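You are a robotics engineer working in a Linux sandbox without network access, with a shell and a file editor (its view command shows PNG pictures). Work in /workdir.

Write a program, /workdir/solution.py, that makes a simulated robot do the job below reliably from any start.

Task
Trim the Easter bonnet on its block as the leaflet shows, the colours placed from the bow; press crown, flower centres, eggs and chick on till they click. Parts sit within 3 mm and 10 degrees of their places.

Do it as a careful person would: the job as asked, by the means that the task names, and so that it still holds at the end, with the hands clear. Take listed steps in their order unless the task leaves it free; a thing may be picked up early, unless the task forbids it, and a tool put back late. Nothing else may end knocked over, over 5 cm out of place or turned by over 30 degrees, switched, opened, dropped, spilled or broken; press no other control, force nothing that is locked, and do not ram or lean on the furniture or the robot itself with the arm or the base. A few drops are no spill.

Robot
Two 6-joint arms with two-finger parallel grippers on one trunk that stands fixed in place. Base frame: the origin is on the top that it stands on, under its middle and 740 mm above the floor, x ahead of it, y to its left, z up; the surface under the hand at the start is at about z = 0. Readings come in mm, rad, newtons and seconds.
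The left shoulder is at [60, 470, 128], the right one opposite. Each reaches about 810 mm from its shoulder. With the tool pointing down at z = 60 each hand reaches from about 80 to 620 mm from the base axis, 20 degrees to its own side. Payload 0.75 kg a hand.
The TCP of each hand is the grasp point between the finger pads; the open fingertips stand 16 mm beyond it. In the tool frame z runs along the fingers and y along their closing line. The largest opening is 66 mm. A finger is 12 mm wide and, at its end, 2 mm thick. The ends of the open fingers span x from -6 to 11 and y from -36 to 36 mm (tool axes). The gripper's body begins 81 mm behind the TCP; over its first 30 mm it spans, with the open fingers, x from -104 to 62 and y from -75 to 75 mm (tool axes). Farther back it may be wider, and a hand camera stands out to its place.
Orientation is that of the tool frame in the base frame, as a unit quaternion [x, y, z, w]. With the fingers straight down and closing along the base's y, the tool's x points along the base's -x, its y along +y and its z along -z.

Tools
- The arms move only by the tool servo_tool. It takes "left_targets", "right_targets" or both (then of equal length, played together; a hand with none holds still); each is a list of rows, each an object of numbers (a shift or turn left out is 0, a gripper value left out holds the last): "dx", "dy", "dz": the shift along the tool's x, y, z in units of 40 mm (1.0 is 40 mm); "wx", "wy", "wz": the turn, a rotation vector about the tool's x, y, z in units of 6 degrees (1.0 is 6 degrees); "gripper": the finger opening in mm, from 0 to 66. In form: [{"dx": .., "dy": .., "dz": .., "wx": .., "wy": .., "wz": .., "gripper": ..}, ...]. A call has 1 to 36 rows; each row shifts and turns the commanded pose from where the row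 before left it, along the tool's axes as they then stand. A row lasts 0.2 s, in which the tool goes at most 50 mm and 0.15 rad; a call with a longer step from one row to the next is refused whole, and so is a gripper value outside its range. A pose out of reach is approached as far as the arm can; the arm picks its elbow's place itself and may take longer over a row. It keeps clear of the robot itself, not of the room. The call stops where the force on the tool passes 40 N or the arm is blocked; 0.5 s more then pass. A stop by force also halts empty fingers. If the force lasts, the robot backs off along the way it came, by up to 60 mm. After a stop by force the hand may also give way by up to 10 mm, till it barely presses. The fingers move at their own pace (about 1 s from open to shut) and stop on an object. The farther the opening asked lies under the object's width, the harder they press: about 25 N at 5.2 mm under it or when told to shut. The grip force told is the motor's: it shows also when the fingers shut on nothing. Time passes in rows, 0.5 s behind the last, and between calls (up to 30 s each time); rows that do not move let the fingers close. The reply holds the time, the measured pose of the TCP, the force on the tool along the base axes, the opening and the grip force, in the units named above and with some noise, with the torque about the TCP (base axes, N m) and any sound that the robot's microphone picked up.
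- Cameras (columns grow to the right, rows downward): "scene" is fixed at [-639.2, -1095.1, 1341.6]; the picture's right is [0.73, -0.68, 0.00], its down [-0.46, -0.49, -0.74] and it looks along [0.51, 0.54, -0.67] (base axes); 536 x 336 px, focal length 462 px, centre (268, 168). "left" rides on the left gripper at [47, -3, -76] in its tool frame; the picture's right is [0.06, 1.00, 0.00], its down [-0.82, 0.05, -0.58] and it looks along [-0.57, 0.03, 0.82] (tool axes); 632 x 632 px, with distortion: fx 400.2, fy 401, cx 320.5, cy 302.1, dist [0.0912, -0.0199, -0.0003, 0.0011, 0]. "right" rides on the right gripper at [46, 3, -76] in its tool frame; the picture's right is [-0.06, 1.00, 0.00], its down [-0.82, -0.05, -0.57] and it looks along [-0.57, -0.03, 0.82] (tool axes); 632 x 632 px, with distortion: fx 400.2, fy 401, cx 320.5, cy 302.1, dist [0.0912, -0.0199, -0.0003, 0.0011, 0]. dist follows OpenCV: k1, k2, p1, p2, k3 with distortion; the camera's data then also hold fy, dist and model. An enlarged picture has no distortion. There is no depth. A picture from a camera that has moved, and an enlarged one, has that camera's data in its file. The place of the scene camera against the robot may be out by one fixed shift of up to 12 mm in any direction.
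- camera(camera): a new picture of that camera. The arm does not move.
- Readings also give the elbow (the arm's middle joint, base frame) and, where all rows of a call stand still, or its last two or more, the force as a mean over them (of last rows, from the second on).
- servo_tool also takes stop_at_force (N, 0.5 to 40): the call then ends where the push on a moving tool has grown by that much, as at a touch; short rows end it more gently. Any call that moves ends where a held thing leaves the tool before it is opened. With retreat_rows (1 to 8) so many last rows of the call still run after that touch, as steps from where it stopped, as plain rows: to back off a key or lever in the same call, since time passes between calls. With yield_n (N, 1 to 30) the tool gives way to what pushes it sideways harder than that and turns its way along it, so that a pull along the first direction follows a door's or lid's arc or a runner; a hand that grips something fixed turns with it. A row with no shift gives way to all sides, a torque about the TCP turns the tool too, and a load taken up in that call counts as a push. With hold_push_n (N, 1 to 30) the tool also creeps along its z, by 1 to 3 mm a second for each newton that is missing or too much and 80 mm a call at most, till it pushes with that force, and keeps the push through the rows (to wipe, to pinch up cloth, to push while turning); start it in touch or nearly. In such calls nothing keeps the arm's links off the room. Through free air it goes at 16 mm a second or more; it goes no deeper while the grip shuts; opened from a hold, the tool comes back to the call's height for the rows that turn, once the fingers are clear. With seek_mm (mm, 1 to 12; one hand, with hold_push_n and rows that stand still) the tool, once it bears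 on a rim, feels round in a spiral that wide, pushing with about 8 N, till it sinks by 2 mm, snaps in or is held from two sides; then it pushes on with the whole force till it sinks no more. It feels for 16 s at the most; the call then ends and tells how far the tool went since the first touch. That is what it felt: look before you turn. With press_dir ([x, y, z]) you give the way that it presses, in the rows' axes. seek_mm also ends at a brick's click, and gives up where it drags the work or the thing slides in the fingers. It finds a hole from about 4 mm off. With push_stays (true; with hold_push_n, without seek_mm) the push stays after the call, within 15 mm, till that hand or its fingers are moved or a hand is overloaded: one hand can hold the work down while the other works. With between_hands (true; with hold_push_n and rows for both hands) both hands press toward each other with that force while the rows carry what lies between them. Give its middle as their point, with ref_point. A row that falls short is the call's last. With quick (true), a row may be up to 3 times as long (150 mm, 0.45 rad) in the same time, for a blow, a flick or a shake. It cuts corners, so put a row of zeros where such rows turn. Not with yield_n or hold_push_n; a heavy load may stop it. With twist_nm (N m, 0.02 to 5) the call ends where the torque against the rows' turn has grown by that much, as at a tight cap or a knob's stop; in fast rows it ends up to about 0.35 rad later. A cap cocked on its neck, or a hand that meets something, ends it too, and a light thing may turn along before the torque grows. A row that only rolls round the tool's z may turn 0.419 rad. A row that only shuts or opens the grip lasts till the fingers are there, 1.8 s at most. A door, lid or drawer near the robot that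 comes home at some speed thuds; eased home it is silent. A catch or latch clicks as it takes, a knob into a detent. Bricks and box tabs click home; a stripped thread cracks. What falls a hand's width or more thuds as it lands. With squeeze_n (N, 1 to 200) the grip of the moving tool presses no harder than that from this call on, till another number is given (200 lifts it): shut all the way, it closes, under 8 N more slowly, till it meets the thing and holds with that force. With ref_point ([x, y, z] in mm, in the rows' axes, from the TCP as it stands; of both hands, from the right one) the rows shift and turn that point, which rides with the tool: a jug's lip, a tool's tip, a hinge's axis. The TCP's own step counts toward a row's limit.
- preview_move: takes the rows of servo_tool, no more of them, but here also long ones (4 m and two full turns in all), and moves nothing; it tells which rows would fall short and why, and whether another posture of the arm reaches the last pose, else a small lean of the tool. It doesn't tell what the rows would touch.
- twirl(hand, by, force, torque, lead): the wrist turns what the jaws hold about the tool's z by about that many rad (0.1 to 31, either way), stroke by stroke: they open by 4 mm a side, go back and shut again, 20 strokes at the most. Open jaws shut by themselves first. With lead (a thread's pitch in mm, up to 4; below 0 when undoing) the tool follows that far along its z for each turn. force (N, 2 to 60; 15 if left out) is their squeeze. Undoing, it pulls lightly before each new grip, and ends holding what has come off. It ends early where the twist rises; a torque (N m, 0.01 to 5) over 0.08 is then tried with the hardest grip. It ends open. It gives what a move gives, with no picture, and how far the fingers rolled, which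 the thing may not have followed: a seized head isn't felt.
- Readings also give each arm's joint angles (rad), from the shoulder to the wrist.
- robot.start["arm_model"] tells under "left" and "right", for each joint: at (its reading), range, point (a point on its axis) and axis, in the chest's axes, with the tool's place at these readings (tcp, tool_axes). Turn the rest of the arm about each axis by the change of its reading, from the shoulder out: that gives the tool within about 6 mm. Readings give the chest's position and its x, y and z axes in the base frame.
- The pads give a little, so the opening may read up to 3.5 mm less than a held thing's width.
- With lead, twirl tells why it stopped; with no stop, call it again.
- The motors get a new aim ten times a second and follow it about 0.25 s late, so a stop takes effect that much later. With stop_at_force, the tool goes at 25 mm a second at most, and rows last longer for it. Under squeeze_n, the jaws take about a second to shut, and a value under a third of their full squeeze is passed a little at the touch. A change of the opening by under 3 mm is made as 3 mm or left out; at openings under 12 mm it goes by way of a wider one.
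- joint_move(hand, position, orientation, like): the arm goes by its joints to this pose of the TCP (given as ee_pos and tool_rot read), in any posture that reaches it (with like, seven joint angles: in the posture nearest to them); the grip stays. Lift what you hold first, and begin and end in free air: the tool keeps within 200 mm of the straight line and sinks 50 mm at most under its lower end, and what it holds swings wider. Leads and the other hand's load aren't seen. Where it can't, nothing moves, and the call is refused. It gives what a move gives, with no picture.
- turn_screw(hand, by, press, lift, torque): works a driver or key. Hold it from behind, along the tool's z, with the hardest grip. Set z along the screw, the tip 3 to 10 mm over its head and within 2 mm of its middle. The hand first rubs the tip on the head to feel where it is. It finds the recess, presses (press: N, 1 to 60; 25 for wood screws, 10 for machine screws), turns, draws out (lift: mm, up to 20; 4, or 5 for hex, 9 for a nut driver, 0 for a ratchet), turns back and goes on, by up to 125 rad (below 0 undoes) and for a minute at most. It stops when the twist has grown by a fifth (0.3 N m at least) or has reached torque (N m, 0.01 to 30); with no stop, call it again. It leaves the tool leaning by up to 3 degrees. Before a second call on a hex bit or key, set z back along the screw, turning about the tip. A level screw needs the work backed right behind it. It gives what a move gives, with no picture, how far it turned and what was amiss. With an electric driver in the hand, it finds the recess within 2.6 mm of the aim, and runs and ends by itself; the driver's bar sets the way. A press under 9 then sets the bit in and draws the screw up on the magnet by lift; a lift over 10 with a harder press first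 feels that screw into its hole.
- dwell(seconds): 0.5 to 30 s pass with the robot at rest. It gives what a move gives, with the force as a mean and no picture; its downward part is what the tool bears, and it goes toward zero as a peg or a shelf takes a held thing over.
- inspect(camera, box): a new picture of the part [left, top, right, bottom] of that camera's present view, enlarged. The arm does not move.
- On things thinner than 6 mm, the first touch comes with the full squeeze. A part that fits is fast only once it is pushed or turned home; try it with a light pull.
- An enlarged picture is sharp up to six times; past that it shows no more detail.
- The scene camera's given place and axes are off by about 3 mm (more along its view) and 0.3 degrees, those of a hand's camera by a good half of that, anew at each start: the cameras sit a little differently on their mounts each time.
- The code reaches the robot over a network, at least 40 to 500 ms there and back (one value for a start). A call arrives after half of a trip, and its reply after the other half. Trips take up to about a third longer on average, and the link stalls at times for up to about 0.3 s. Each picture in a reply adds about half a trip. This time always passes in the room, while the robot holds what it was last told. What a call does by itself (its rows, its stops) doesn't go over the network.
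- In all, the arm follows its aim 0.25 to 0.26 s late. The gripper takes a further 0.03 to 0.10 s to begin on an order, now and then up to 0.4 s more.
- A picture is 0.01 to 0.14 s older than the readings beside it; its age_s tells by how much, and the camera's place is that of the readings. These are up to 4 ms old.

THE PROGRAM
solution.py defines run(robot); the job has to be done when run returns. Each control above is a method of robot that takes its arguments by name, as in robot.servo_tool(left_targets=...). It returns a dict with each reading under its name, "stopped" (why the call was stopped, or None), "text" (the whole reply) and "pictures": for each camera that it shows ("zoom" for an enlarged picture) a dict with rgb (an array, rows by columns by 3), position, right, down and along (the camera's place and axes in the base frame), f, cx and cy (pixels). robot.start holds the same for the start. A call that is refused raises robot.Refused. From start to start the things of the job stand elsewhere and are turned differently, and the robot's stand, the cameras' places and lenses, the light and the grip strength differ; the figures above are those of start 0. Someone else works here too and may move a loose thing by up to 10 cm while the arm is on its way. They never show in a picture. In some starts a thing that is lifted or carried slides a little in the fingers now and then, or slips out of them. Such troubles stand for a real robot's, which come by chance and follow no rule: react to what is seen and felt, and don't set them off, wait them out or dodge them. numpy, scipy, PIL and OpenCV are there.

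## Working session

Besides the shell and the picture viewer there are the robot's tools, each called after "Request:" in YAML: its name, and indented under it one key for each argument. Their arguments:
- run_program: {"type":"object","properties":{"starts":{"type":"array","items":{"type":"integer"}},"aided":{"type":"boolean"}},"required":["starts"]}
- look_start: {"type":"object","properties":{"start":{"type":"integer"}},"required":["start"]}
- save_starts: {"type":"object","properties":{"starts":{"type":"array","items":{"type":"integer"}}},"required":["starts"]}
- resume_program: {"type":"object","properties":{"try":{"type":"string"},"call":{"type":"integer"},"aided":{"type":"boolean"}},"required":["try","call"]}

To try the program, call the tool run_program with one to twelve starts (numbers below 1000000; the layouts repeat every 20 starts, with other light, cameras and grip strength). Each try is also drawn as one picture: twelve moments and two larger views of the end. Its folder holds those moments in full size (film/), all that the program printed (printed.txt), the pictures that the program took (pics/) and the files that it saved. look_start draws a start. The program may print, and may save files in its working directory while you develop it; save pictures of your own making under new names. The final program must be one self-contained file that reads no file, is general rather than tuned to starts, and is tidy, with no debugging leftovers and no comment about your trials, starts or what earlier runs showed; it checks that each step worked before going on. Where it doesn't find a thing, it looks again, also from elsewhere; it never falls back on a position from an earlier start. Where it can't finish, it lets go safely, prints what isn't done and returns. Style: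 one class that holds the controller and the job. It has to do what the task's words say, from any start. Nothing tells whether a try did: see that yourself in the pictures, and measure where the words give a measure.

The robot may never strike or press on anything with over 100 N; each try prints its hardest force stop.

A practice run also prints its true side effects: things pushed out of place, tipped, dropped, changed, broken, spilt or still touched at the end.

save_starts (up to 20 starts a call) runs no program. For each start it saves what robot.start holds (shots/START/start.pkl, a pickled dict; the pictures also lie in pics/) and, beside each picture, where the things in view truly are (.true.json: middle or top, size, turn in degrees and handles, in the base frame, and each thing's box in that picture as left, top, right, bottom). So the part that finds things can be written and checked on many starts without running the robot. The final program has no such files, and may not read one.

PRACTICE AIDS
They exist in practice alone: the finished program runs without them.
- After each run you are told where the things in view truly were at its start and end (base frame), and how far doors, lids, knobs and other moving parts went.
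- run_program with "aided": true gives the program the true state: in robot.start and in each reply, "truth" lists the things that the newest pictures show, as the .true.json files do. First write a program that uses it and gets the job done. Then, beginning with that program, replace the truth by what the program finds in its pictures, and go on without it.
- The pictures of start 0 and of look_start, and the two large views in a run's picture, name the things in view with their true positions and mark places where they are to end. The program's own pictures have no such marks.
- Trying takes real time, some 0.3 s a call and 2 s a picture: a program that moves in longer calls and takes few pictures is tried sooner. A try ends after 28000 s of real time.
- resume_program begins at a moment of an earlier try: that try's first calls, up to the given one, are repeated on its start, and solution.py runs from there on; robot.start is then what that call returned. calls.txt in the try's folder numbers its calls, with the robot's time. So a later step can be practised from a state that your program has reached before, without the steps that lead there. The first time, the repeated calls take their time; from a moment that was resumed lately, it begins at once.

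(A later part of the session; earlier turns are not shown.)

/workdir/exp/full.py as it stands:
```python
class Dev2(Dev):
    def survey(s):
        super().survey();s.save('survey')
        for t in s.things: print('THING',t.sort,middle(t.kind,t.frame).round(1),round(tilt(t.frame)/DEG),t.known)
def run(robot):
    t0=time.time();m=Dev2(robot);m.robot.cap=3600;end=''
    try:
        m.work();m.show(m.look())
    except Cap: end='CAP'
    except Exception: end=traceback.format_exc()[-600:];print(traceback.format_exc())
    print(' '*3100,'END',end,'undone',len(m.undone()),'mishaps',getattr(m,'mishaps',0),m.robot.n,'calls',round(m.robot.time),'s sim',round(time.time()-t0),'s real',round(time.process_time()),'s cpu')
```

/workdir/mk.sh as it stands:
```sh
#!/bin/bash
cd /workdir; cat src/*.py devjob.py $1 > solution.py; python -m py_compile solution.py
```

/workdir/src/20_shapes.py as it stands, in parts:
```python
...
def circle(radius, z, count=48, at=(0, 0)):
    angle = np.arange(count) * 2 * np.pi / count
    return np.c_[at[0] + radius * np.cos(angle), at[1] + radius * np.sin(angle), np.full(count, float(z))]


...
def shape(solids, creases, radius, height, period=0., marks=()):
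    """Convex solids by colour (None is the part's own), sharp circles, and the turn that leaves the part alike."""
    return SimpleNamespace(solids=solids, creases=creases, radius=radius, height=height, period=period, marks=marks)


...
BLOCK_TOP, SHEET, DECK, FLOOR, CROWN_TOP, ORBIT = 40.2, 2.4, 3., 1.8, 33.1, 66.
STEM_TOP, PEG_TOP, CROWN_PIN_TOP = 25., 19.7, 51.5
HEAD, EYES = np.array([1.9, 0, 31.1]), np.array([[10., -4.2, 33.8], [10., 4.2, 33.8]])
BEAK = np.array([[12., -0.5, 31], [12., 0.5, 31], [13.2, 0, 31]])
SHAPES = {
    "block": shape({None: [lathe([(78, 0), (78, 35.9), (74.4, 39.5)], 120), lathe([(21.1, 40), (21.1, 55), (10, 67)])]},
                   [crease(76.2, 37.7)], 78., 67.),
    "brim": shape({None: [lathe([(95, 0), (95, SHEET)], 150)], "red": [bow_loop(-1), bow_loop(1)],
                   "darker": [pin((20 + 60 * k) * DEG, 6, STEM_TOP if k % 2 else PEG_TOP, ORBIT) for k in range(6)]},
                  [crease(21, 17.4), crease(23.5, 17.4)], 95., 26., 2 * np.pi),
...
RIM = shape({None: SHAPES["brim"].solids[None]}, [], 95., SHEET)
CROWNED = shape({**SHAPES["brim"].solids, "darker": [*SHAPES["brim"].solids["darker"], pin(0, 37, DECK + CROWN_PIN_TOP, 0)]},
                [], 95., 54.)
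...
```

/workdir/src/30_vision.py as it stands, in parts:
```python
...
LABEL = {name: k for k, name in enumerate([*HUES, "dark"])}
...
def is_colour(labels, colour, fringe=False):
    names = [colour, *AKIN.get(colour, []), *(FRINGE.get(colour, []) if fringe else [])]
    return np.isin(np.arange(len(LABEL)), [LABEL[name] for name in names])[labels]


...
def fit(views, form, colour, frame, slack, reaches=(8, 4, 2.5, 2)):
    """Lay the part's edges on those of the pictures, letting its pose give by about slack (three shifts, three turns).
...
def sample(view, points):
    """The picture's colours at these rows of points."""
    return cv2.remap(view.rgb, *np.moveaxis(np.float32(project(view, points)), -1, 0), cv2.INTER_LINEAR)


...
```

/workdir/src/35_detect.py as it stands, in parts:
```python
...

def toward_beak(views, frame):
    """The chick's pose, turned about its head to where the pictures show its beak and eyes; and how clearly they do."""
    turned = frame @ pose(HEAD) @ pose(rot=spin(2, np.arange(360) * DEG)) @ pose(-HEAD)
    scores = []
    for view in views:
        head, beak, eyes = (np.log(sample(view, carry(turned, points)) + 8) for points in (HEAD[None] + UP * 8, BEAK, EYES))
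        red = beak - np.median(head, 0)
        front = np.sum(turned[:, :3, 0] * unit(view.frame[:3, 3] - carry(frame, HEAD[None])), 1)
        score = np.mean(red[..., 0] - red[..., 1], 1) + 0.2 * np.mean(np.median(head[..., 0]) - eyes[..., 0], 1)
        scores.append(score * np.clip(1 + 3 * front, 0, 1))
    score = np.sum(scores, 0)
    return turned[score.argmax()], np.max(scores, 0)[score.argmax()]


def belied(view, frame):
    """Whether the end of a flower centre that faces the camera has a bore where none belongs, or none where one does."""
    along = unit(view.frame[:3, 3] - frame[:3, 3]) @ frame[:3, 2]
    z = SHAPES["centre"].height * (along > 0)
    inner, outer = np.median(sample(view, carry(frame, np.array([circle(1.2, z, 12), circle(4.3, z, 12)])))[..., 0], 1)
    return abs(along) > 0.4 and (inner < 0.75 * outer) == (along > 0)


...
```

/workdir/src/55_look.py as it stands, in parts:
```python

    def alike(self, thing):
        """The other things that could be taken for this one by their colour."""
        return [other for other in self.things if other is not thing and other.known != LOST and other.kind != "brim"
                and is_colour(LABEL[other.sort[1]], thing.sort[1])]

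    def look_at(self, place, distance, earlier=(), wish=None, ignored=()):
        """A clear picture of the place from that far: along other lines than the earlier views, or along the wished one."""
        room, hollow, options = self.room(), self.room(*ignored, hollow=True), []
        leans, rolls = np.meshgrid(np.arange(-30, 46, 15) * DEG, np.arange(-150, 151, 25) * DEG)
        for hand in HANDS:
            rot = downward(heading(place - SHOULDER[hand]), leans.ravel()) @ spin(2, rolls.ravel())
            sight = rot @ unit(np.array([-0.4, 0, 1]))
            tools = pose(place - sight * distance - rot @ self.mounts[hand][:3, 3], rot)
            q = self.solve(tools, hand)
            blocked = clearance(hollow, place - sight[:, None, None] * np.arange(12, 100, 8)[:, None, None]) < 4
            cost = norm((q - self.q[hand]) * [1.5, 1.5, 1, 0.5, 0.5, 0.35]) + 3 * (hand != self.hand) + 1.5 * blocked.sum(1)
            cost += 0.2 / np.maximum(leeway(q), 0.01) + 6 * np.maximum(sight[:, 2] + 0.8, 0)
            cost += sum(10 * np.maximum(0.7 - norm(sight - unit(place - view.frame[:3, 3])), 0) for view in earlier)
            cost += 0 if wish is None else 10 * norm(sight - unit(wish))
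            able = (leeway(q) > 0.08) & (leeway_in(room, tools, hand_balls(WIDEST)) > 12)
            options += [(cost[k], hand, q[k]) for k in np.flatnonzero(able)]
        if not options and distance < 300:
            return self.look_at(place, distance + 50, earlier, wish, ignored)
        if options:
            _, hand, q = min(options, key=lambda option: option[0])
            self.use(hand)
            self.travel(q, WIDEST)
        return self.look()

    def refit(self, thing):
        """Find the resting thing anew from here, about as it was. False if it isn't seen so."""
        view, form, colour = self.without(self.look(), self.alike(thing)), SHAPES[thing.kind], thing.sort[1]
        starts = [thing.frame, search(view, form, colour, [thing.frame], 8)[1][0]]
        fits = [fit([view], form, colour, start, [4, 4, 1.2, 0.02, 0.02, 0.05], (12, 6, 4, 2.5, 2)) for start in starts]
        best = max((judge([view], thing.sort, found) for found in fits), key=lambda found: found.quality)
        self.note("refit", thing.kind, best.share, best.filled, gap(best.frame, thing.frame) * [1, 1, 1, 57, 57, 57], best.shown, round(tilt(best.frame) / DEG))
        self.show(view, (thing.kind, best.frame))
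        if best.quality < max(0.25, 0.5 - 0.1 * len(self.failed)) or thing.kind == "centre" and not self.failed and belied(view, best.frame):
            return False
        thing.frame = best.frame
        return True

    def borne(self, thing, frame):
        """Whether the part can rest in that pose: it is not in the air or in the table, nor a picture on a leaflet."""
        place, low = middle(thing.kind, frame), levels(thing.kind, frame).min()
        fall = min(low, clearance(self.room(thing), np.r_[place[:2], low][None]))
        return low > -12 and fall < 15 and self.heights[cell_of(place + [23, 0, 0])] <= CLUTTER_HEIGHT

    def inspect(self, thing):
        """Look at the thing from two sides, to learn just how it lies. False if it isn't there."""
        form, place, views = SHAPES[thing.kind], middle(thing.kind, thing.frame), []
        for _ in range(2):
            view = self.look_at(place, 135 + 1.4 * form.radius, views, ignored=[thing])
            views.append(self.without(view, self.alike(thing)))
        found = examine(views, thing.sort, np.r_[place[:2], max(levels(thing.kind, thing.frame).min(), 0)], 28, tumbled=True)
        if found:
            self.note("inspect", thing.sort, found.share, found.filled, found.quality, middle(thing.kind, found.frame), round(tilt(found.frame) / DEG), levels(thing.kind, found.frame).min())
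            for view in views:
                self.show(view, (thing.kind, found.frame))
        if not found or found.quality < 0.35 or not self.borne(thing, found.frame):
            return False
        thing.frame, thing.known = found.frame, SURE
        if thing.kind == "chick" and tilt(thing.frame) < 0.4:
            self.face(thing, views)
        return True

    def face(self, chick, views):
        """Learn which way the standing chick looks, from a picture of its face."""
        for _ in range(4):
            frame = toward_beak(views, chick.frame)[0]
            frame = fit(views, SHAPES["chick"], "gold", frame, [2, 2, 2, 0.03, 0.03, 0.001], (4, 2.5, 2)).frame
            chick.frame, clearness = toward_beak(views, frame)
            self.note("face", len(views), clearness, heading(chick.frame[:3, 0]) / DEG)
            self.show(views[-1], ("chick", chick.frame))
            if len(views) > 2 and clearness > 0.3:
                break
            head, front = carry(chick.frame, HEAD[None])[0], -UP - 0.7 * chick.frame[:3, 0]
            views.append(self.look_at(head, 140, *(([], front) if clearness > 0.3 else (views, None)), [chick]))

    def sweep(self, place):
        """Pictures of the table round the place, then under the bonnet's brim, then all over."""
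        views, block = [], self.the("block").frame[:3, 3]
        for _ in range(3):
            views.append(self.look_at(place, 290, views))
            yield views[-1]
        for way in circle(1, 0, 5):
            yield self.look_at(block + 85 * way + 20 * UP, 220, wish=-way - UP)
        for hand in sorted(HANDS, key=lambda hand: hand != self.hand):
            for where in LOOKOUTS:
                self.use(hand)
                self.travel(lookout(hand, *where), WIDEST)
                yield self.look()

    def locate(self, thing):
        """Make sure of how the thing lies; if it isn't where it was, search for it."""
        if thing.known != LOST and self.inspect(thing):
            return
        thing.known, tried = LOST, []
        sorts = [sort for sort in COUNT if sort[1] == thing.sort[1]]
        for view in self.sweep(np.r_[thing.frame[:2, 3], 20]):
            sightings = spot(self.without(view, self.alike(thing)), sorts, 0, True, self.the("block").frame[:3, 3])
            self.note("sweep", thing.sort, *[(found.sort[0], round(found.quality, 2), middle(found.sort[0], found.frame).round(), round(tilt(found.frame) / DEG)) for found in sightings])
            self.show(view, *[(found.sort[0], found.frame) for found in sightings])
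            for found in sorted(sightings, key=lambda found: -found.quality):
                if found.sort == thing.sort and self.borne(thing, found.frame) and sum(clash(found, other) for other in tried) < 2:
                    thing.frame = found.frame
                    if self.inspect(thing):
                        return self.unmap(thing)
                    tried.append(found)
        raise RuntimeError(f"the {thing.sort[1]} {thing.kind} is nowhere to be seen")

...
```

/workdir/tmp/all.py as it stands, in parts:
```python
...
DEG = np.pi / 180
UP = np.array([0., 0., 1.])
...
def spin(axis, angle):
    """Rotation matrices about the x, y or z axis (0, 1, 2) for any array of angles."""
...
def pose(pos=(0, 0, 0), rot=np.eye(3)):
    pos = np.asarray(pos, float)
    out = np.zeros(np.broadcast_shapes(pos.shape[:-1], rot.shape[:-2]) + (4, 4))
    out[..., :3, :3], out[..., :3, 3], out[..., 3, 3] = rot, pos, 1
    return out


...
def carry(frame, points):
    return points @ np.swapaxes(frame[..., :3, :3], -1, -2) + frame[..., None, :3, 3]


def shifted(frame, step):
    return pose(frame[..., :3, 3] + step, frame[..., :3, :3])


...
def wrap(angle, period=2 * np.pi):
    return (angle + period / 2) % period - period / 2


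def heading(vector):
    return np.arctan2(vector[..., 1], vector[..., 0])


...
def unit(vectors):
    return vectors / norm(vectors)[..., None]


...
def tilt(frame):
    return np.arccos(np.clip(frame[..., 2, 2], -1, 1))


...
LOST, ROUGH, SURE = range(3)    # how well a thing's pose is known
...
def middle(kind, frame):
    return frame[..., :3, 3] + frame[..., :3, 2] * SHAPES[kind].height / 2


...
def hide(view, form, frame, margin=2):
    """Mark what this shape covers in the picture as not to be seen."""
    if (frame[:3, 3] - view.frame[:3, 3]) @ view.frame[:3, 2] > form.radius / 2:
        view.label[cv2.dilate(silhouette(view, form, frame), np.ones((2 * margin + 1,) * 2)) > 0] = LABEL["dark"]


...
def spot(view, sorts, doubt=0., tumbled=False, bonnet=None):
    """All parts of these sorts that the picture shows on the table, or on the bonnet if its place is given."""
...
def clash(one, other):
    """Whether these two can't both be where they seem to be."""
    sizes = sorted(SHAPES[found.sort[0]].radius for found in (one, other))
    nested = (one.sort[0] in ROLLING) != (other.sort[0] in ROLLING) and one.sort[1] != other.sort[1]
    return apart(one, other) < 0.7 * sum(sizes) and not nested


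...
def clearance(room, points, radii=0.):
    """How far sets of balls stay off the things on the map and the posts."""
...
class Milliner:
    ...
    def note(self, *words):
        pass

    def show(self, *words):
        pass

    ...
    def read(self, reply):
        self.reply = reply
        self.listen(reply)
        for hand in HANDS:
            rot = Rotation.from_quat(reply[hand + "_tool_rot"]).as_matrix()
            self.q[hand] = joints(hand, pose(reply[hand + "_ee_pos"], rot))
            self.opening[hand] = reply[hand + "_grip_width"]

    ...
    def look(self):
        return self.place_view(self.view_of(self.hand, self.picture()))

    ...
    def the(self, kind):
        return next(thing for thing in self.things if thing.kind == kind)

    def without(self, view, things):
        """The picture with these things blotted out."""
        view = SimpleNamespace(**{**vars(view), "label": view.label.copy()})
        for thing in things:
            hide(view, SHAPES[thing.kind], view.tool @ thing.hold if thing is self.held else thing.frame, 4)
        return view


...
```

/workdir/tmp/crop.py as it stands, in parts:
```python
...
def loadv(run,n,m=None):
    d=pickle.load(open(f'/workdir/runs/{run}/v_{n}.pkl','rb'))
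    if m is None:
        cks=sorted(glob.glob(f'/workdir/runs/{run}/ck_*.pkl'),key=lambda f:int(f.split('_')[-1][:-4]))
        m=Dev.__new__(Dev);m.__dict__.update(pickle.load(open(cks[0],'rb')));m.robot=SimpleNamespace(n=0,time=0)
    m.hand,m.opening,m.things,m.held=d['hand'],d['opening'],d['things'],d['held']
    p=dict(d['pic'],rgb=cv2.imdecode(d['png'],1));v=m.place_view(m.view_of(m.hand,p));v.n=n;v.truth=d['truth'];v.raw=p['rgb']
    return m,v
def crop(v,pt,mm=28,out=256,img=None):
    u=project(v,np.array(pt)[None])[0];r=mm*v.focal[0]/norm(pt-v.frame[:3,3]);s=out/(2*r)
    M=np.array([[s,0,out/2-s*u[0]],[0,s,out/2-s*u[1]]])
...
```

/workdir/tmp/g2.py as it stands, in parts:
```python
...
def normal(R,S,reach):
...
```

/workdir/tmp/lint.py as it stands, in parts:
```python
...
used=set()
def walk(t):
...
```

```bash
cd /workdir; python - <<'E'
s=open('src/20_shapes.py').read()
s=s.replace('''np.array([[10., -4.2, 33.8], [10., 4.2, 33.8]])
BEAK = np.array([[12., -0.5, 31], [12., 0.5, 31], [13.2, 0, 31]])''','''np.array([[10., -4.7, 34.2], [10., 4.7, 34.2]])
BEAK = np.array([[12., -1.2, 30.4], [12., 0, 30.4], [12., 1.2, 30.4], [13.2, -0.6, 30.2], [13.2, 0.6, 30.2], [14.2, 0, 30]])''')
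open('src/20_shapes.py','w').write(s)
s=open('src/35_detect.py').read()
a=s.index('def toward_beak');b=s.index('def belied')
s=s[:a]+'''def toward_beak(view, frame):
    """The chick upright, turned about its head to where the picture shows its beak and eyes; and how clearly it does."""
    turned = pose(carry(frame, HEAD[None])[0], spin(2, np.arange(360) * DEG)) @ pose(-HEAD)
    head, beak, eyes = (np.log(sample(view, carry(turned, points)) + 8) for points in (HEAD[None] + UP * 8, BEAK, EYES))
    red = beak - np.median(head, 0)
    front = np.sum(turned[:, :3, 0] * unit(view.frame[:3, 3] - carry(frame, HEAD[None])), 1)
    score = np.mean(red[..., 0] - red[..., 1], 1) + 0.2 * np.mean(np.median(head[..., 0]) - eyes[..., 0], 1)
    score = np.mean([np.roll(score, k) for k in range(-3, 4)], 0) * np.clip(1 + 3 * front, 0, 1)
    return turned[score.argmax()], score.max()


'''+s[b:]
open('src/35_detect.py','w').write(s)
E
cat > tmp/c4.py <<'E'
exec(open('/workdir/tmp/crop.py').read())
import re
rng=np.random.default_rng(0)
for s in (0,2,5,12,15,18):
    run=f'049_start{s}';m=None
    for n in [int(x) for x in re.findall(r'CHICKVIEW (\d+)',open(f'runs/{run}/printed.txt').read())]:
        m,v=loadv(run,n,m);ch=m.the('chick');tr=[t for t in v.truth if 'chick' in t['name']][0]
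        yaw=(tr['yaw']-90)*DEG;out=[]
        for tr in range(2):
          f=pose(carry(ch.frame,HEAD[None])[0]+rng.normal(0,1,3),spin(2,rng.uniform(0,6.3)))@pose(-HEAD)
          for it in range(3):
            f,c=toward_beak(v,f);r=fit([v],SHAPES['chick'],'gold',f,[3,3,1.5,.04,.04,.001],(6,4,2.5,2));f=r.frame
          f2,c=toward_beak(v,f)
          out+=[round(wrap(heading(f2[:3,0])-yaw)/DEG,1),round(c,2),round(tilt(f)/DEG,1),round(r.share,2),'|']
        print(s,n,'front %.2f'%(spin(2,yaw)[:,0]@unit(v.frame[:3,3]-carry(f,HEAD[None])[0])),*out)
E
python tmp/c4.py
```

```text
0 91 front -0.05 -0.0 0.43 2.1 0.71 | -0.0 0.42 2.2 0.73 |
0 93 front 0.46 1.0 0.62 1.8 0.72 | 1.0 0.61 1.3 0.74 |
0 97 front 0.31 1.0 0.6 1.3 0.61 | 1.0 0.61 1.2 0.63 |
0 99 front -0.18 3.0 0.23 1.6 0.69 | 3.0 0.23 1.5 0.66 |
0 101 front -0.54 -166.0 0.07 1.7 0.45 | -165.0 0.08 1.3 0.45 |
2 95 front 0.30 0.0 0.57 1.1 0.66 | 0.0 0.57 0.9 0.65 |
2 97 front 0.45 1.0 0.62 1.7 0.72 | 1.0 0.62 1.8 0.71 |
2 101 front -0.14 4.0 0.33 2.8 0.73 | 3.0 0.31 0.8 0.77 |
2 103 front -0.38 -180.0 0.08 3.3 0.5 | -178.0 0.08 3.0 0.55 |
2 105 front -0.21 -3.0 0.16 1.9 0.71 | -3.0 0.16 2.0 0.73 |
5 90 front 0.31 0.0 0.65 1.6 0.66 | 0.0 0.65 1.6 0.65 |
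5 92 front -0.25 4.0 0.12 1.4 0.67 | 3.0 0.11 1.6 0.65 |
5 94 front -0.43 -111.0 0.04 1.6 0.57 | -111.0 0.04 1.6 0.56 |
5 97 front 0.17 -2.0 0.6 2.1 0.64 | -3.0 0.59 1.5 0.61 |
5 99 front 0.37 -1.0 0.64 1.7 0.75 | -1.0 0.64 1.6 0.74 |
12 91 front -0.01 1.0 0.62 1.4 0.74 | 1.0 0.62 1.3 0.74 |
12 93 front -0.43 100.0 0.05 1.6 0.57 | 100.0 0.04 1.6 0.59 |
12 95 front -0.27 -3.0 0.09 2.0 0.76 | -2.0 0.08 1.2 0.79 |
12 98 front 0.42 -2.0 0.74 2.0 0.74 | -1.0 0.74 1.7 0.73 |
12 100 front 0.32 0.0 0.71 1.9 0.61 | 0.0 0.71 1.8 0.63 |
15 90 front -0.35 81.0 0.04 2.8 0.7 | 81.0 0.04 2.8 0.74 |
15 92 front -0.35 -104.0 0.07 2.6 0.61 | -104.0 0.07 2.5 0.65 |
15 94 front -0.10 -2.0 0.46 1.2 0.7 | -2.0 0.46 0.8 0.73 |
15 97 front 0.39 0.0 0.69 0.6 0.69 | 0.0 0.7 0.5 0.71 |
15 99 front 0.22 2.0 0.73 2.1 0.65 | 2.0 0.73 2.2 0.66 |
18 94 front -0.13 -5.0 0.38 1.1 0.65 | -5.0 0.38 2.2 0.72 |
18 96 front 0.27 -1.0 0.63 0.9 0.64 | -1.0 0.63 0.9 0.68 |
18 98 front 0.43 -1.0 0.6 1.5 0.74 | -1.0 0.6 1.6 0.75 |
18 102 front -0.18 1.0 0.23 0.6 0.61 | 2.0 0.23 0.5 0.63 |
18 104 front -0.48 -160.0 0.17 1.1 0.45 | 142.0 0.12 2.4 0.46 |
```

```bash
cd /workdir; python - <<'E'
s=open('src/55_look.py').read()
a=s.index('    def face(');b=s.index('    def sweep(')
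s=s[:a]+'''    def face(self, chick, views):
        """Learn which way the standing chick looks, from a picture of its face."""
        for _ in range(4):
            view, frame = max(views, key=lambda view: toward_beak(view, chick.frame)[1]), chick.frame
            for slack in (0.01, 0.01, 0.06):
                frame, clearness = toward_beak(view, frame)
                frame = fit([view], SHAPES["chick"], "gold", frame, [3, 3, 0.7, slack, slack, 0.001], (6, 4, 2.5, 2)).frame
            chick.frame, head = frame, carry(frame, HEAD[None])[0]
            self.note("face", len(views), clearness, heading(chick.frame[:3, 0]) / DEG, tilt(frame) / DEG)
            self.show(view, ("chick", chick.frame))
            if clearness > 0.35 and unit(view.frame[:3, 3] - head) @ frame[:3, 0] > 0.2:
                break
            earlier, wish = ([], -UP - 0.7 * frame[:3, 0]) if clearness > 0.2 else (views, None)
            views.append(self.look_at(head, 140, earlier, wish, [chick]))

'''+s[b:]
a=s.index('    def alike(');b=s.index('    def look_at(')
s=s[:a]+'''    def isolate(self, view, thing, placed=True):
        """The picture without the things that could be taken for this one by their colour, nor what it lies under."""
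        view = self.without(view, [other for other in self.things if other is not thing and other.known != LOST
                                   and other.kind != "brim" and is_colour(LABEL[other.sort[1]], thing.sort[1])])
        if placed and thing.kind != "block" and middle(thing.kind, thing.frame)[2] < 30:
            hide(view, RIM if self.the("brim").step else BLOCK_FACE, shifted(self.the("block").frame, UP * (BLOCK_TOP - 2)))
        return view

'''+s[b:]
s=s.replace('self.without(self.look(), self.alike(thing))','self.isolate(self.look(), thing)')
s=s.replace('views.append(self.without(view, self.alike(thing)))','views.append(self.isolate(view, thing))')
s=s.replace('spot(self.without(view, self.alike(thing)), sorts','spot(self.isolate(view, thing, False), sorts')
s=s.replace('''            blocked = clearance(hollow, place - sight[:, None, None] * np.arange(12, 100, 8)[:, None, None]) < 4
''','''            rays = place - sight[:, None, None] * np.arange(12, 100, 8)[:, None, None]
            blocked = np.clip((10 - clearance(hollow, rays)) / 8, 0, 1)
''')
s=s.replace('def inspect(self, thing):','def inspect(self, thing, least=0.35):').replace("found.quality < 0.35 or not self.borne","found.quality < least or not self.borne")
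s=s.replace('''                if found.sort == thing.sort and self.borne(thing, found.frame) and sum(clash(found, other) for other in tried) < 2:
                    thing.frame = found.frame
                    if self.inspect(thing):
''','''                before = sum(clash(found, other) for other in tried)
                if found.sort == thing.sort and self.borne(thing, found.frame) and before < 3:
                    thing.frame = found.frame
                    if self.inspect(thing, 0.32 - 0.07 * before):
''')
open('src/55_look.py','w').write(s)
s=open('src/20_shapes.py').read()
s=s.replace('CROWNED = shape','BLOCK_FACE = shape({None: [circle(77, 0)]}, [], 77., 0)\nCROWNED = shape')
open('src/20_shapes.py','w').write(s)
E
grep -c alike src/55_look.py; for s in 2 5 12 18; do echo == $s; grep -v '^ *$' runs/049_start$s/printed.txt | cut -c1-150 | sed -n '/CHICKVIEW/,$p' | grep -v "CHICKV\|checkp\|refit\|hold\|in_place\|route"; done | cut -c1-130 | head -150
```

```text
0
== 2
[105 315s l] move (('brim', 'straw'), None) ('brim', 'straw') 2.25 left True 0.07 0.0 [214.63 351.79  12.66] 0.55
[111 330s l] settled 2 [-0.   -0.49  0.11]
[116 336s l] gripped brim 0.2 47.0 21.9 [ 0.88 -0.55 -0.22]
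[130 364s l] settled 5 [-0.22 -0.04 -1.19]
[134 368s l] entered [ 0.15 -0.1   0.17 -1.13 -0.68 -0.05] [0.6, -1.1, 2.7]
[138 374s l] lowered -0.42 [ 0.29 -1.03 -0.42 -1.74 -1.06 -0.33] [-1.1, 0.2, 9.7]
[141 380s l] DONE (('brim', 'straw'), None)
[143 383s l] review 0.98 213.0 [ -0.8    0.56  -0.85  -0.25  -0.05 174.47]
[143 383s l] bonnet 0.98 214.0 [ 0.02  0.03 -0.02 -0.08  0.04  3.53] 40.05
[143 383s l] move (('crown', 'straw'), None) ('crown', 'straw') 1.31 left True 0.26 0.13 [486.14 404.16  26.19] 0.33
[150 400s l] settled 3 [-0.7  -0.02 -1.75]
[155 407s l] gripped crown 0.53 53.6 21.7 [ 2.88 -0.97  0.59]
[159 416s l] searched
[159 416s l] bonnet 0.96 71.0 [-0.04 -0.21  0.19  0.03 -0.07  0.07] 40.24
[162 420s l] bonnet 0.94 154.0 [-0.06 -0.04  0.09 -0.2   0.08  0.  ] 40.33
[167 432s l] settled 3 [-0.23  0.24 -0.57]
[171 436s l] entered [-0.02  0.26 -0.31 -0.86 -0.7  -0.36] [1.8, -1.9, 2.0]
[173 439s l] lowered 0.26 [-0.02  0.01  0.26 -1.09 -0.75 -0.38] [-0.1, 1.4, 7.4]
  [175] TEXT ['heard: snap'] ['heard']
[175 441s l] press [-0.1  0.1 -0.7] [1.5, -3.0, 11.9]
[178 447s l] DONE (('crown', 'straw'), None)
[178 447s l] move (('band', 'lilac'), None) ('band', 'lilac') 2.67 left True 0.23 0.24 [444.26 234.85   6.28] 0.25
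[187 471s l] settled 5 [ 0.53 -0.42  0.8 ]
[193 478s l] gripped band -0.06 61.0 22.5 [ 1.46 -0.95  0.03]
[197 486s l] bonnet 0.95 93.0 [-0.2  -0.05  0.02  0.17 -0.05 -0.03] 40.35
[200 491s l] bonnet 0.96 172.0 [-0.04  0.08 -0.03 -0.07  0.2  -0.04] 40.32
[207 507s l] settled 5 [ 0.41  0.46 -0.57]
[211 511s l] entered [-0.89 -0.39 -0.81 -1.31 -0.54 -0.54] [1.0, -1.9, 2.4]
[212 514s l] lowered -0.72 [-0.44 -0.27 -0.72 -1.34 -0.49 -0.6 ] [0.3, -0.6, 6.2]
[216 520s l] bonnet 0.93 95.0 [-0.23 -0.67  0.04  0.11 -0.14  0.04] 40.37
[216 520s l] seat band 0.92 0.72
[216 520s l] DONE (('band', 'lilac'), None)
[216 520s l] move (('leaf', 'green'), 80) ('leaf', 'green') 2.54 right True 0.13 0.1 [189.8  -81.57   5.77] 1.0
[224 544s r] settled 3 [0.23 0.71 0.57]
 END CAP undone 17 mishaps 0 230 calls 561 s sim 452 s real 56 s cpu
== 5
[99 282s l] move (('brim', 'straw'), None) ('brim', 'straw') 1.91 left True 0.33 0.0 [323.62 331.97  13.09] 0.33
[104 298s l] settled 1 [ 0.07 -0.42 -0.24]
[109 304s l] gripped brim 0.8 46.6 26.4 [-0.17  1.03  0.67]
[119 320s l] settled 1 [ 0.12 -0.   -1.42]
[121 322s l] entered [-0.16  0.17 -0.12 -0.67 -0.7   0.13] [0.5, -0.7, 0.7]
[123 325s l] lowered 0.71 [-0.7  -0.15  0.71 -0.68 -0.7   0.11] [0.3, 0.7, 11.2]
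[126 331s l] DONE (('brim', 'straw'), None)
[128 334s l] review 0.99 221.0 [-0.02  0.19  0.07  0.04 -0.25 -1.7 ]
[128 334s l] bonnet 0.99 221.0 [-0.    0.01  0.   -0.03  0.03  3.71] 40.9
[128 334s l] move (('crown', 'straw'), None) ('crown', 'straw') 1.41 left True 0.04 0.22 [480.14 211.01  25.64] 0.07
[135 355s l] settled 2 [ 0.1   0.05 -0.54]
[140 361s l] gripped crown 0.48 53.5 25.9 [0.06 0.11 0.6 ]
[144 368s l] bonnet 0.95 70.0 [ 0.53  0.2  -0.7  -0.17  0.32  0.07] 40.21
[147 371s l] bonnet 0.95 147.0 [-0.46 -0.35 -0.08  0.24 -0.4  -0.54] 40.12
[151 380s l] settled 2 [ 0.14  0.23 -1.18]
[153 381s l] entered [-0.   -0.43 -0.57 -0.73 -0.6  -0.4 ] [0.9, -0.9, 1.8]
[155 384s l] lowered 0.18 [-0.07  0.    0.18 -1.04 -0.79 -0.42] [0.5, 0.1, 9.2]
  [156] TEXT ['heard: snap'] ['heard']
[159 391s l] DONE (('crown', 'straw'), None)
[159 391s l] move (('band', 'lilac'), None) ('band', 'lilac') 2.7 left True 0.07 0.31 [505.35 308.18   6.96] 0.27
[164 401s l] settled 1 [ 0.17 -0.14 -1.38]
[170 408s l] gripped band -0.43 60.7 26.1 [ 0.31  0.36 -0.24]
[174 417s l] bonnet 0.9 76.0 [-0.22 -0.38  0.16 -0.09  0.3   0.22] 40.28
[177 422s l] bonnet 0.97 166.0 [ 0.17  0.17  0.12  0.02 -0.09  0.06] 40.4
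[181 430s l] settled 2 [-0.19 -0.26 -0.  ]
[183 432s l] entered [ 0.07  0.21  0.83 -0.54 -0.62  0.08] [1.0, 0.2, 2.1]
[184 435s l] lowered -0.96 [-0.21  0.36 -0.96 -0.55 -0.61  0.05] [0.7, -1.6, 7.4]
[188 440s l] bonnet 0.97 94.0 [ 0.21  0.08 -0.11 -0.1   0.09 -0.01] 40.29
[188 440s l] seat band 0.89 0.79
[188 440s l] DONE (('band', 'lilac'), None)
[188 440s l] move (('leaf', 'green'), 80) ('leaf', 'green') 2.02 left True 0.29 0.08 [251.41 -21.38   6.25] 0.38
[194 462s l] settled 1 [-0.45 -0.51 -0.33]
[201 470s l] gripped leaf 0.59 51.8 1.1 [ 0.64 -0.13  0.97]
[205 476s l] bonnet 0.98 127.0 [-0.73 -0.11  0.21  0.03 -0.09 -0.06] 40.5
[208 480s l] bonnet 0.99 286.0 [-0.26 -0.03  0.06  0.02 -0.17 -0.02] 40.55
[213 490s l] settled 3 [ 0.11  0.56 -0.75]
[216 493s l] entered [ 0.03  0.23 -0.39  3.04 -2.46  0.38] [0.2, -0.5, 2.2]
[217 495s l] lowered -1.38 [-0.84 -1.06 -1.38  3.04 -2.47  0.36] [1.7, -1.5, 3.1]
[221 501s l] bonnet 0.98 166.0 [-0.39  0.04 -0.05  0.13  0.1   0.07] 40.5
[221 501s l] seat leaf 0.94 0.98
[221 501s l] DONE (('leaf', 'green'), 80)
[221 501s l] plan [ inf 9.68]
[221 501s l] move (('leaf', 'green'), 200) ('leaf', 'green') 1.99 left True 0.0 0.18 [119.32 -37.49   5.56] 0.49
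[226 515s l] settled 1 [-0.39 -0.08 -0.68]
[231 522s l] gripped leaf 0.54 52.8 0.5 [ 0.63 -0.21  1.93]
[235 532s l] bonnet 0.96 75.0 [ 0.26  0.45 -0.42 -0.06  0.06  0.13] 40.08
[238 535s l] bonnet 0.98 138.0 [-0.04  0.15 -0.29 -0.22 -0.18 -0.28] 39.8
[241 541s l] settled 1 [ 0.04  0.18 -0.5 ]
[244 544s l] entered [-0.15  0.39 -0.92 -0.59 -2.12  0.32] [0.8, -1.5, 1.6]
[245 546s l] lowered -0.84 [-0.49  0.02 -0.84 -0.6  -2.12  0.3 ] [-0.1, -0.4, 2.0]
[249 552s l] bonnet 0.96 95.0 [-0.11 -0.26  0.2   0.2   0.27 -0.01] 40.0
[249 552s l] seat leaf 0.92 0.98
[249 552s l] DONE (('leaf', 'green'), 200)
[249 552s l] plan [ inf 9.61]
[249 552s l] move (('leaf', 'green'), 320) ('leaf', 'green') 9.61 right False 0.16 0.0 [ 256.58 -178.08    5.95] 0.38
 END CAP undone 15 mishaps 0 251 calls 563 s sim 475 s real 58 s cpu
== 12
[100 310s l] move (('brim', 'straw'), None) ('brim', 'straw') 2.26 left True 0.07 0.0 [251.27 286.39  13.4 ] 0.25
[104 322s l] settled 0 [ 0.23  0.17 -2.15]
[109 329s l] gripped brim -0.27 46.5 33.3 [-0.85  0.01 -0.45]
[113 337s l] searched
[120 350s l] settled 2 [ 0.12 -0.1  -0.53]
[122 352s l] entered [ 0.56 -0.93  0.31 -0.49 -1.12 -0.27] [0.2, -1.1, 2.2]
[125 357s l] lowered -0.43 [-1.08 -0.12 -0.43 -0.51 -0.93 -0.44] [-2.2, 0.0, 10.7]
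[128 363s l] DONE (('brim', 'straw'), None)
[130 366s l] review 0.99 202.0 [-0.31 -0.71 -0.3  -0.02 -0.18 -4.17]
[130 366s l] bonnet 0.98 203.0 [ 0.01  0.01  0.04 -0.02  0.07  3.49] 40.78
[130 366s l] move (('crown', 'straw'), None) ('crown', 'straw') 1.62 left True 0.08 0.12 [256.58 450.95  25.75] 0.08
[134 377s l] settled 0 [-0.26  0.28 -0.76]
[139 384s l] gripped crown -0.21 53.8 33.1 [ 0.47 -1.29 -0.32]
[143 394s l] bonnet 0.96 69.0 [-0.25  0.23 -0.37  0.2   0.04  0.17] 40.41
[146 398s l] bonnet 0.97 142.0 [-0.09  0.05  0.04 -0.08 -0.   -0.09] 40.44
[152 413s l] settled 4 [-0.17 -0.67 -0.06]
[154 415s l] entered [ 0.32 -0.04  0.53 -0.96 -0.46 -0.63] [-0.1, -1.0, 2.1]
  [157] TEXT ['heard: snap'] ['heard']
[158 420s l] lowered -0.66 [-0.29  0.32 -0.66 -1.1  -0.52 -0.8 ] [-0.8, 0.8, 9.7]
[161 427s l] DONE (('crown', 'straw'), None)
[161 427s l] move (('band', 'lilac'), None) ('band', 'lilac') 2.41 left True 0.19 0.11 [429.31 195.13   6.37] 0.22
[166 439s l] settled 1 [-0.19  0.06 -0.47]
[172 447s l] gripped band -0.47 60.7 33.4 [-1.87  1.19 -0.38]
[176 454s l] bonnet 0.93 92.0 [ 0.23  0.06  0.08 -0.07 -0.03 -0.06] 40.52
[179 459s l] bonnet 0.93 167.0 [-0.16 -0.11  0.03 -0.1  -0.02 -0.17] 40.55
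[183 468s l] settled 2 [ 0.28 -0.13 -0.34]
[186 471s l] entered [-0.71  0.97  0.38 -1.17 -0.42 -0.11] [0.2, -0.7, 2.2]
[188 476s l] lowered -0.77 [-0.29 -0.24 -0.77 -1.22 -0.32 -0.44] [2.1, -1.9, 10.0]
[192 482s l] bonnet 0.95 82.0 [-0.14  0.    0.05  0.05  0.08  0.15] 40.6
[192 482s l] seat band 0.92 0.79
[192 482s l] DONE (('band', 'lilac'), None)
[192 482s l] move (('leaf', 'green'), 80) ('leaf', 'green') 1.98 left True 0.12 0.05 [129.63 -42.79   6.09] 0.31
[199 499s l] settled 3 [-0.06 -0.58 -0.69]
[210 517s l] gripped leaf -0.73 54.1 1.6 [-0.7  -2.53  1.  ]
[214 525s l] bonnet 0.98 130.0 [ 0.09 -0.1  -0.    0.   -0.03 -0.04] 40.59
[217 529s l] bonnet 0.99 287.0 [-0.1  -0.04 -0.01  0.03 -0.07  0.01] 40.58
[220 536s l] settled 1 [ 0.39 -0.2  -0.32]
[223 539s l] entered [-0.59  0.81  0.79  1.59 -1.91 -0.23] [0.1, -1.8, 2.7]
[225 543s l] lowered -1.59 [-1.9  -0.04 -1.59  1.31 -1.85 -0.23] [-0.4, -1.5, 3.4]
[229 549s l] bonnet 0.98 167.0 [-0.48 -0.15  0.02 -0.01  0.01 -0.36] 40.6
[229 549s l] seat leaf 0.95 0.98
[229 549s l] DONE (('leaf', 'green'), 80)
[229 549s l] plan [14.68  9.68]
[229 549s l] move (('leaf', 'green'), 200) ('leaf', 'green') 5.47 left True 23.0 0.13 [ 198.63 -136.84    5.91] 0.28
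 END CAP undone 16 mishaps 0 231 calls 566 s sim 485 s real 56 s cpu
== 18
[104 348s l] move (('brim', 'straw'), None) ('brim', 'straw') 1.97 left True 0.37 0.0 [310.86 460.63  12.93] 0.37
[110 369s l] settled 2 [0.25 0.45 0.01]
[115 378s l] gripped brim 0.6 46.9 33.1 [ 0.84 -0.02  0.61]
[125 400s l] settled 1 [ 0.45 -0.1  -0.36]
[127 402s l] entered [-0.95  0.53  0.11 -0.7  -0.8  -0.06] [1.1, -0.9, 2.1]
[130 408s l] lowered 0.22 [-0.98  0.43  0.22 -0.79 -0.94 -0.23] [-0.7, 1.3, 17.9]
[133 415s l] DONE (('brim', 'straw'), None)
[135 418s l] review 0.99 216.0 [ 0.18  0.56 -0.1   0.05 -0.    0.11]
[135 418s l] bonnet 0.99 216.0 [-0.    0.01  0.06 -0.02  0.02  2.54] 40.07
[135 418s l] move (('crown', 'straw'), None) ('crown', 'straw') 1.24 left True 0.22 0.04 [468.59 277.87  25.55] 0.24
```

```bash
cd /workdir; ./mk.sh exp/full.py; cat src/*.py > tmp/all.py; python tmp/lint.py tmp/all.py
```

```text
unused globals {'run'}
undefined attrs set() unused {'work', '__init__'}
```

Request:
run_program:
  starts: [0,2,3,4,7,8,11,12,14,15,18,19]
  aided: true

```text
start 0: the program ran to its end; ended at 1053 s after 437 calls; force stops 0; side effects: hat leaves is still touched; picture: runs/050_start0/film.png
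truly, at the start (base frame, mm): wooden hat block middle [253.0, -26.0, 34.0], turned -89.0 degrees; bonnet brim middle [215.0, 233.0, 13.0], turned -125.0 degrees; lilac hatband middle [407.0, 190.0, 7.0], turned 14.0 degrees; yarn nest middle [429.0, 322.0, 7.0], turned -105.0 degrees; felt leaf ring middle [224.0, -180.0, 6.0], turned 130.0 degrees; large pink flower middle [371.0, -324.0, 9.0], turned 22.0 degrees; small purple flower middle [451.0, -403.0, 9.0], turned 106.0 degrees; felt leaf ring middle [225.0, -437.0, 6.0], turned -174.0 degrees; large lilac flower middle [290.0, -322.0, 9.0], turned -64.0 degrees; small white flower middle [-4.0, -188.0, 9.0], turned 127.0 degrees; felt leaf ring middle [204.0, -331.0, 6.0], turned -59.0 degrees; large purple flower middle [373.0, -243.0, 9.0], turned 76.0 degrees; small pink flower middle [1.0, -298.0, 9.0], turned 127.0 degrees; bonnet crown middle [428.0, 85.0, 26.0], turned -80.0 degrees; felt chick middle [378.0, 415.0, 12.0], turned -18.0 degrees; blue felt egg middle [219.0, -118.0, 12.0], turned 70.0 degrees
truly, at the end (base frame, mm): wooden hat block middle [253.0, -27.0, 34.0], turned -89.0 degrees; bonnet brim middle [252.0, -27.0, 53.0], turned -61.0 degrees; lilac hatband middle [252.0, -26.0, 50.0], turned 68.0 degrees; yarn nest middle [429.0, 322.0, 7.0], turned -105.0 degrees; felt leaf ring middle [273.0, -89.0, 49.0], turned 180.0 degrees; large pink flower middle [371.0, -324.0, 9.0], turned 22.0 degrees; small purple flower middle [451.0, -403.0, 9.0], turned 106.0 degrees; felt leaf ring middle [225.0, -437.0, 6.0], turned -174.0 degrees; large lilac flower middle [290.0, -322.0, 9.0], turned -64.0 degrees; small white flower middle [-4.0, -188.0, 9.0], turned 127.0 degrees; felt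 leaf ring middle [95.0, 94.0, 55.0], turned 65.0 degrees; large purple flower middle [373.0, -243.0, 9.0], turned 76.0 degrees; small pink flower middle [1.0, -298.0, 9.0], turned 127.0 degrees; bonnet crown middle [252.0, -27.0, 69.0], turned -31.0 degrees; felt chick middle [378.0, 415.0, 12.0], turned -18.0 degrees; flower centre middle [122.0, -133.0, 8.0], turned 3.0 degrees
                                                                                                                                                                                                                                                                                                                                                                                                                                                                                                                                                                                                                                                                                                                                                                                                                                                                                                                                                                                                                                                                                                                                                                                                                                                                                                                                                                                                                                                                                                                                                                                                                                                                                                                                                                                                                                                                                                                                                                                                                                                                                                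                                                                                                                                                                                                                                                                                                                                                                                                                                END  undone 16 mishaps 6 437 calls 1052 s sim 1261 s real 105 s cpu

start 2: the program ran to its end; ended at 2719 s after 1123 calls; force stops 5, the hardest at 44 N; side effects: none; picture: runs/050_start2/film.png
truly, at the start (base frame, mm): wooden hat block middle [339.0, 68.0, 34.0], turned -103.0 degrees; bonnet brim middle [220.0, 348.0, 13.0], turned -92.0 degrees; lilac hatband middle [449.0, 230.0, 7.0], turned -31.0 degrees; yarn nest middle [391.0, 452.0, 7.0], turned -59.0 degrees; felt leaf ring middle [194.0, -85.0, 6.0], turned -80.0 degrees; large pink flower middle [424.0, -306.0, 9.0], turned 20.0 degrees; small purple flower middle [193.0, -156.0, 9.0], turned 179.0 degrees; felt leaf ring middle [101.0, -153.0, 6.0], turned 127.0 degrees; large lilac flower middle [335.0, -261.0, 9.0], turned -73.0 degrees; small white flower middle [155.0, -344.0, 9.0], turned -75.0 degrees; felt leaf ring middle [248.0, -300.0, 6.0], turned -57.0 degrees; large purple flower middle [173.0, 29.0, 9.0], turned -15.0 degrees; small pink flower middle [346.0, -130.0, 9.0], turned -29.0 degrees; bonnet crown middle [492.0, 399.0, 26.0], turned 147.0 degrees; felt chick middle [431.0, 306.0, 12.0], turned -84.0 degrees; flower centre middle [296.0, -178.0, 8.0], turned 33.0 degrees
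truly, at the end (base frame, mm): wooden hat block middle [340.0, 68.0, 34.0], turned -103.0 degrees; bonnet brim middle [210.0, 84.0, 37.0], turned -126.0 degrees; lilac hatband middle [211.0, 83.0, 33.0], turned -57.0 degrees; yarn nest middle [391.0, 452.0, 7.0], turned -59.0 degrees; felt leaf ring middle [165.0, 38.0, 22.0], turned -126.0 degrees; large pink flower middle [163.0, 38.0, 27.0], turned -98.0 degrees; small purple flower middle [163.0, 38.0, 30.0], turned 115.0 degrees; felt leaf ring middle [272.0, 65.0, 49.0], turned 112.0 degrees; large lilac flower middle [270.0, 65.0, 54.0], turned -97.0 degrees; small white flower middle [270.0, 65.0, 57.0], turned 173.0 degrees; felt leaf ring middle [196.0, 148.0, 28.0], turned 174.0 degrees; large purple flower middle [195.0, 148.0, 33.0], turned -42.0 degrees; small pink flower middle [196.0, 138.0, 45.0], turned 173.0 degrees; bonnet crown middle [206.0, 84.0, 52.0], turned 110.0 degrees; felt chick middle [431.0, 306.0, 12.0], turned -84.0 degrees; flower centre middle [160.0, 39.0, 37.0], turned 117.0 degrees
                                                                                                                                                                                                                                                                                                                                                                                                                                                                                                                                                                                                                                                                                                                                                                                                                                                                                                                                                                                                                                                                                                                                                                                                                                                                                                                                                            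                                                                                                                                                                                                                                                                                                                                                                                                                                                                                                                                                                                                                                                                                                                                                                                                                                                                                                                                                                                                                                                                                                                                                                    END  undone 6 mishaps 8 1123 calls 2718 s sim 3225 s real 214 s cpu

start 3: the program ran to its end; ended at 1777 s after 704 calls; force stops 0; side effects: none; picture: runs/050_start3/film.png
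truly, at the start (base frame, mm): wooden hat block middle [326.0, 140.0, 34.0], turned -95.0 degrees; bonnet brim middle [302.0, 361.0, 13.0], turned -106.0 degrees; lilac hatband middle [476.0, 275.0, 7.0], turned -80.0 degrees; yarn nest middle [483.0, 442.0, 7.0], turned 112.0 degrees; felt leaf ring middle [251.0, -21.0, 6.0], turned -84.0 degrees; large pink flower middle [377.0, -107.0, 9.0], turned -100.0 degrees; small purple flower middle [88.0, -86.0, 9.0], turned -65.0 degrees; felt leaf ring middle [105.0, 16.0, 6.0], turned -175.0 degrees; large lilac flower middle [352.0, -190.0, 9.0], turned 0.0 degrees; small white flower middle [417.0, -10.0, 9.0], turned 131.0 degrees; felt leaf ring middle [244.0, -231.0, 6.0], turned -159.0 degrees; large purple flower middle [335.0, -27.0, 9.0], turned -42.0 degrees; small pink flower middle [155.0, -67.0, 9.0], turned -74.0 degrees; bonnet crown middle [462.0, 188.0, 26.0], turned -80.0 degrees; felt chick middle [421.0, 554.0, 12.0], turned 96.0 degrees; flower centre middle [487.0, 349.0, 8.0], turned 132.0 degrees
truly, at the end (base frame, mm): bonnet brim middle [326.0, 140.0, 53.0], turned -120.0 degrees; lilac hatband middle [326.0, 141.0, 50.0], turned -79.0 degrees; felt leaf ring middle [391.0, 130.0, 49.0], turned -62.0 degrees; large pink flower middle [284.0, 90.0, 55.0], turned -149.0 degrees; small purple flower middle [88.0, -86.0, 9.0], turned -65.0 degrees; felt leaf ring middle [283.0, 90.0, 49.0], turned -177.0 degrees; large lilac flower middle [389.0, -131.0, 9.0], turned -51.0 degrees; small white flower middle [417.0, -10.0, 9.0], turned 131.0 degrees; felt leaf ring middle [303.0, 202.0, 49.0], turned 120.0 degrees; large purple flower middle [335.0, -27.0, 9.0], turned -42.0 degrees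; small pink flower middle [155.0, -67.0, 9.0], turned -74.0 degrees; bonnet crown middle [326.0, 140.0, 69.0], turned -83.0 degrees; felt chick middle [421.0, 554.0, 12.0], turned 96.0 degrees; blue felt egg middle [278.0, -138.0, 12.0], turned -103.0 degrees; flower centre middle [434.0, 258.0, 8.0], turned -155.0 degrees; orange felt egg middle [354.0, -262.0, 12.0], turned 6.0 degrees
                                                                                                                                                                                                                                                                                                                                                                                                                                                                                                                                                                                                                                                                                                                                                                                                                                                                                                                                                                                                                                                                                                                                                                                                                                                                                                                                                                                                                                                                                                                                                                                                                                                                                                                                                                                                                                                                                                                                                                                                                                                                                        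                                                                                                                                                                                                                                                                                                                                                                                                                                        END  undone 13 mishaps 3 704 calls 1777 s sim 1651 s real 187 s cpu

start 4: the program ran to its end; ended at 3460 s after 1387 calls; force stops 0; side effects: none; picture: runs/050_start4/film.png
truly, at the start (base frame, mm): wooden hat block middle [332.0, 36.0, 34.0], turned -90.0 degrees; bonnet brim middle [200.0, 257.0, 13.0], turned -99.0 degrees; lilac hatband middle [484.0, 205.0, 7.0], turned 79.0 degrees; yarn nest middle [377.0, 357.0, 7.0], turned 118.0 degrees; felt leaf ring middle [331.0, -113.0, 6.0], turned -102.0 degrees; large pink flower middle [63.0, -131.0, 9.0], turned -43.0 degrees; small purple flower middle [285.0, -260.0, 9.0], turned -68.0 degrees; felt leaf ring middle [212.0, -219.0, 6.0], turned -93.0 degrees; large lilac flower middle [190.0, -38.0, 9.0], turned -82.0 degrees; small white flower middle [398.0, -329.0, 9.0], turned 76.0 degrees; felt leaf ring middle [124.0, -332.0, 6.0], turned 143.0 degrees; large purple flower middle [354.0, -215.0, 9.0], turned 102.0 degrees; small pink flower middle [410.0, -137.0, 9.0], turned -87.0 degrees; bonnet crown middle [469.0, 93.0, 26.0], turned -100.0 degrees; felt chick middle [375.0, 176.0, 12.0], turned -3.0 degrees; blue felt egg middle [296.0, -345.0, 12.0], turned 63.0 degrees
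truly, at the end (base frame, mm): bonnet brim middle [334.0, 36.0, 53.0], turned -102.0 degrees; lilac hatband middle [334.0, 35.0, 50.0], turned 46.0 degrees; yarn nest middle [334.0, 35.0, 86.0], turned 120.0 degrees; felt leaf ring middle [400.0, 44.0, 49.0], turned -102.0 degrees; large pink flower middle [309.0, -26.0, 55.0], turned -13.0 degrees; small purple flower middle [309.0, -26.0, 58.0], turned -103.0 degrees; felt leaf ring middle [309.0, -26.0, 49.0], turned -103.0 degrees; large lilac flower middle [399.0, 44.0, 55.0], turned -73.0 degrees; small white flower middle [399.0, 44.0, 58.0], turned -163.0 degrees; felt leaf ring middle [294.0, 87.0, 49.0], turned 18.0 degrees; large purple flower middle [294.0, 88.0, 55.0], turned 167.0 degrees; small pink flower middle [294.0, 87.0, 58.0], turned -104.0 degrees; bonnet crown middle [334.0, 36.0, 69.0], turned -98.0 degrees; felt chick middle [334.0, 36.0, 103.0], turned -100.0 degrees; flower centre middle [293.0, 88.0, 65.0], turned 123.0 degrees; blue felt egg middle [268.0, 26.0, 60.0], turned 86.0 degrees
                                                                                                                                                                                                                                                                                                                                                                                                                                                                                                                                                                                                                                                                                                                                                                                                                                                                                                                                                                                                                                                                                                                                                                                                                                                                                                                                                              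                                                                                                                                                                                                                                                                                                                                                                                                                                                                                                                                                                                                                                                                                                                                                                                                                                                                                                                                                                                                                                                                                                                                                                  END  undone 0 mishaps 0 1387 calls 3459 s sim 3541 s real 323 s cpu

start 7: the program ran to its end; ended at 2831 s after 781 calls; force stops 0; side effects: none; picture: runs/050_start7/film.png
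truly, at the start (base frame, mm): wooden hat block middle [314.0, 230.0, 34.0], turned -83.0 degrees; bonnet brim middle [323.0, 438.0, 13.0], turned -90.0 degrees; lilac hatband middle [470.0, 384.0, 7.0], turned -81.0 degrees; yarn nest middle [480.0, 549.0, 7.0], turned 39.0 degrees; felt leaf ring middle [114.0, 221.0, 6.0], turned 14.0 degrees; large pink flower middle [264.0, 3.0, 9.0], turned 0.0 degrees; small purple flower middle [483.0, -136.0, 9.0], turned 30.0 degrees; felt leaf ring middle [391.0, -82.0, 6.0], turned 10.0 degrees; large lilac flower middle [260.0, -109.0, 9.0], turned -164.0 degrees; small white flower middle [173.0, 325.0, 9.0], turned -93.0 degrees; felt leaf ring middle [169.0, -37.0, 6.0], turned -67.0 degrees; large purple flower middle [341.0, 54.0, 9.0], turned -53.0 degrees; small pink flower middle [137.0, 62.0, 9.0], turned -26.0 degrees; bonnet crown middle [473.0, 292.0, 26.0], turned -62.0 degrees; felt chick middle [245.0, 610.0, 12.0], turned 42.0 degrees; flower centre middle [481.0, 394.0, 11.0], turned -160.0 degrees
truly, at the end (base frame, mm): bonnet brim middle [314.0, 229.0, 53.0], turned -90.0 degrees; lilac hatband middle [313.0, 229.0, 50.0], turned -155.0 degrees; yarn nest middle [480.0, 549.0, 7.0], turned 39.0 degrees; felt leaf ring middle [114.0, 221.0, 6.0], turned 14.0 degrees; large pink flower middle [264.0, 3.0, 9.0], turned 0.0 degrees; small purple flower middle [483.0, -136.0, 9.0], turned 30.0 degrees; felt leaf ring middle [391.0, -82.0, 6.0], turned 10.0 degrees; large lilac flower middle [260.0, -109.0, 9.0], turned -164.0 degrees; small white flower middle [173.0, 325.0, 9.0], turned -93.0 degrees; felt leaf ring middle [169.0, -37.0, 6.0], turned -67.0 degrees; large purple flower middle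 [341.0, 54.0, 9.0], turned -53.0 degrees; small pink flower middle [137.0, 62.0, 9.0], turned -26.0 degrees; bonnet crown middle [314.0, 229.0, 69.0], turned -67.0 degrees; felt chick middle [245.0, 610.0, 12.0], turned 42.0 degrees; flower centre middle [486.0, 388.0, 8.0], turned -91.0 degrees; blue felt egg middle [372.0, -168.0, 12.0], turned -69.0 degrees
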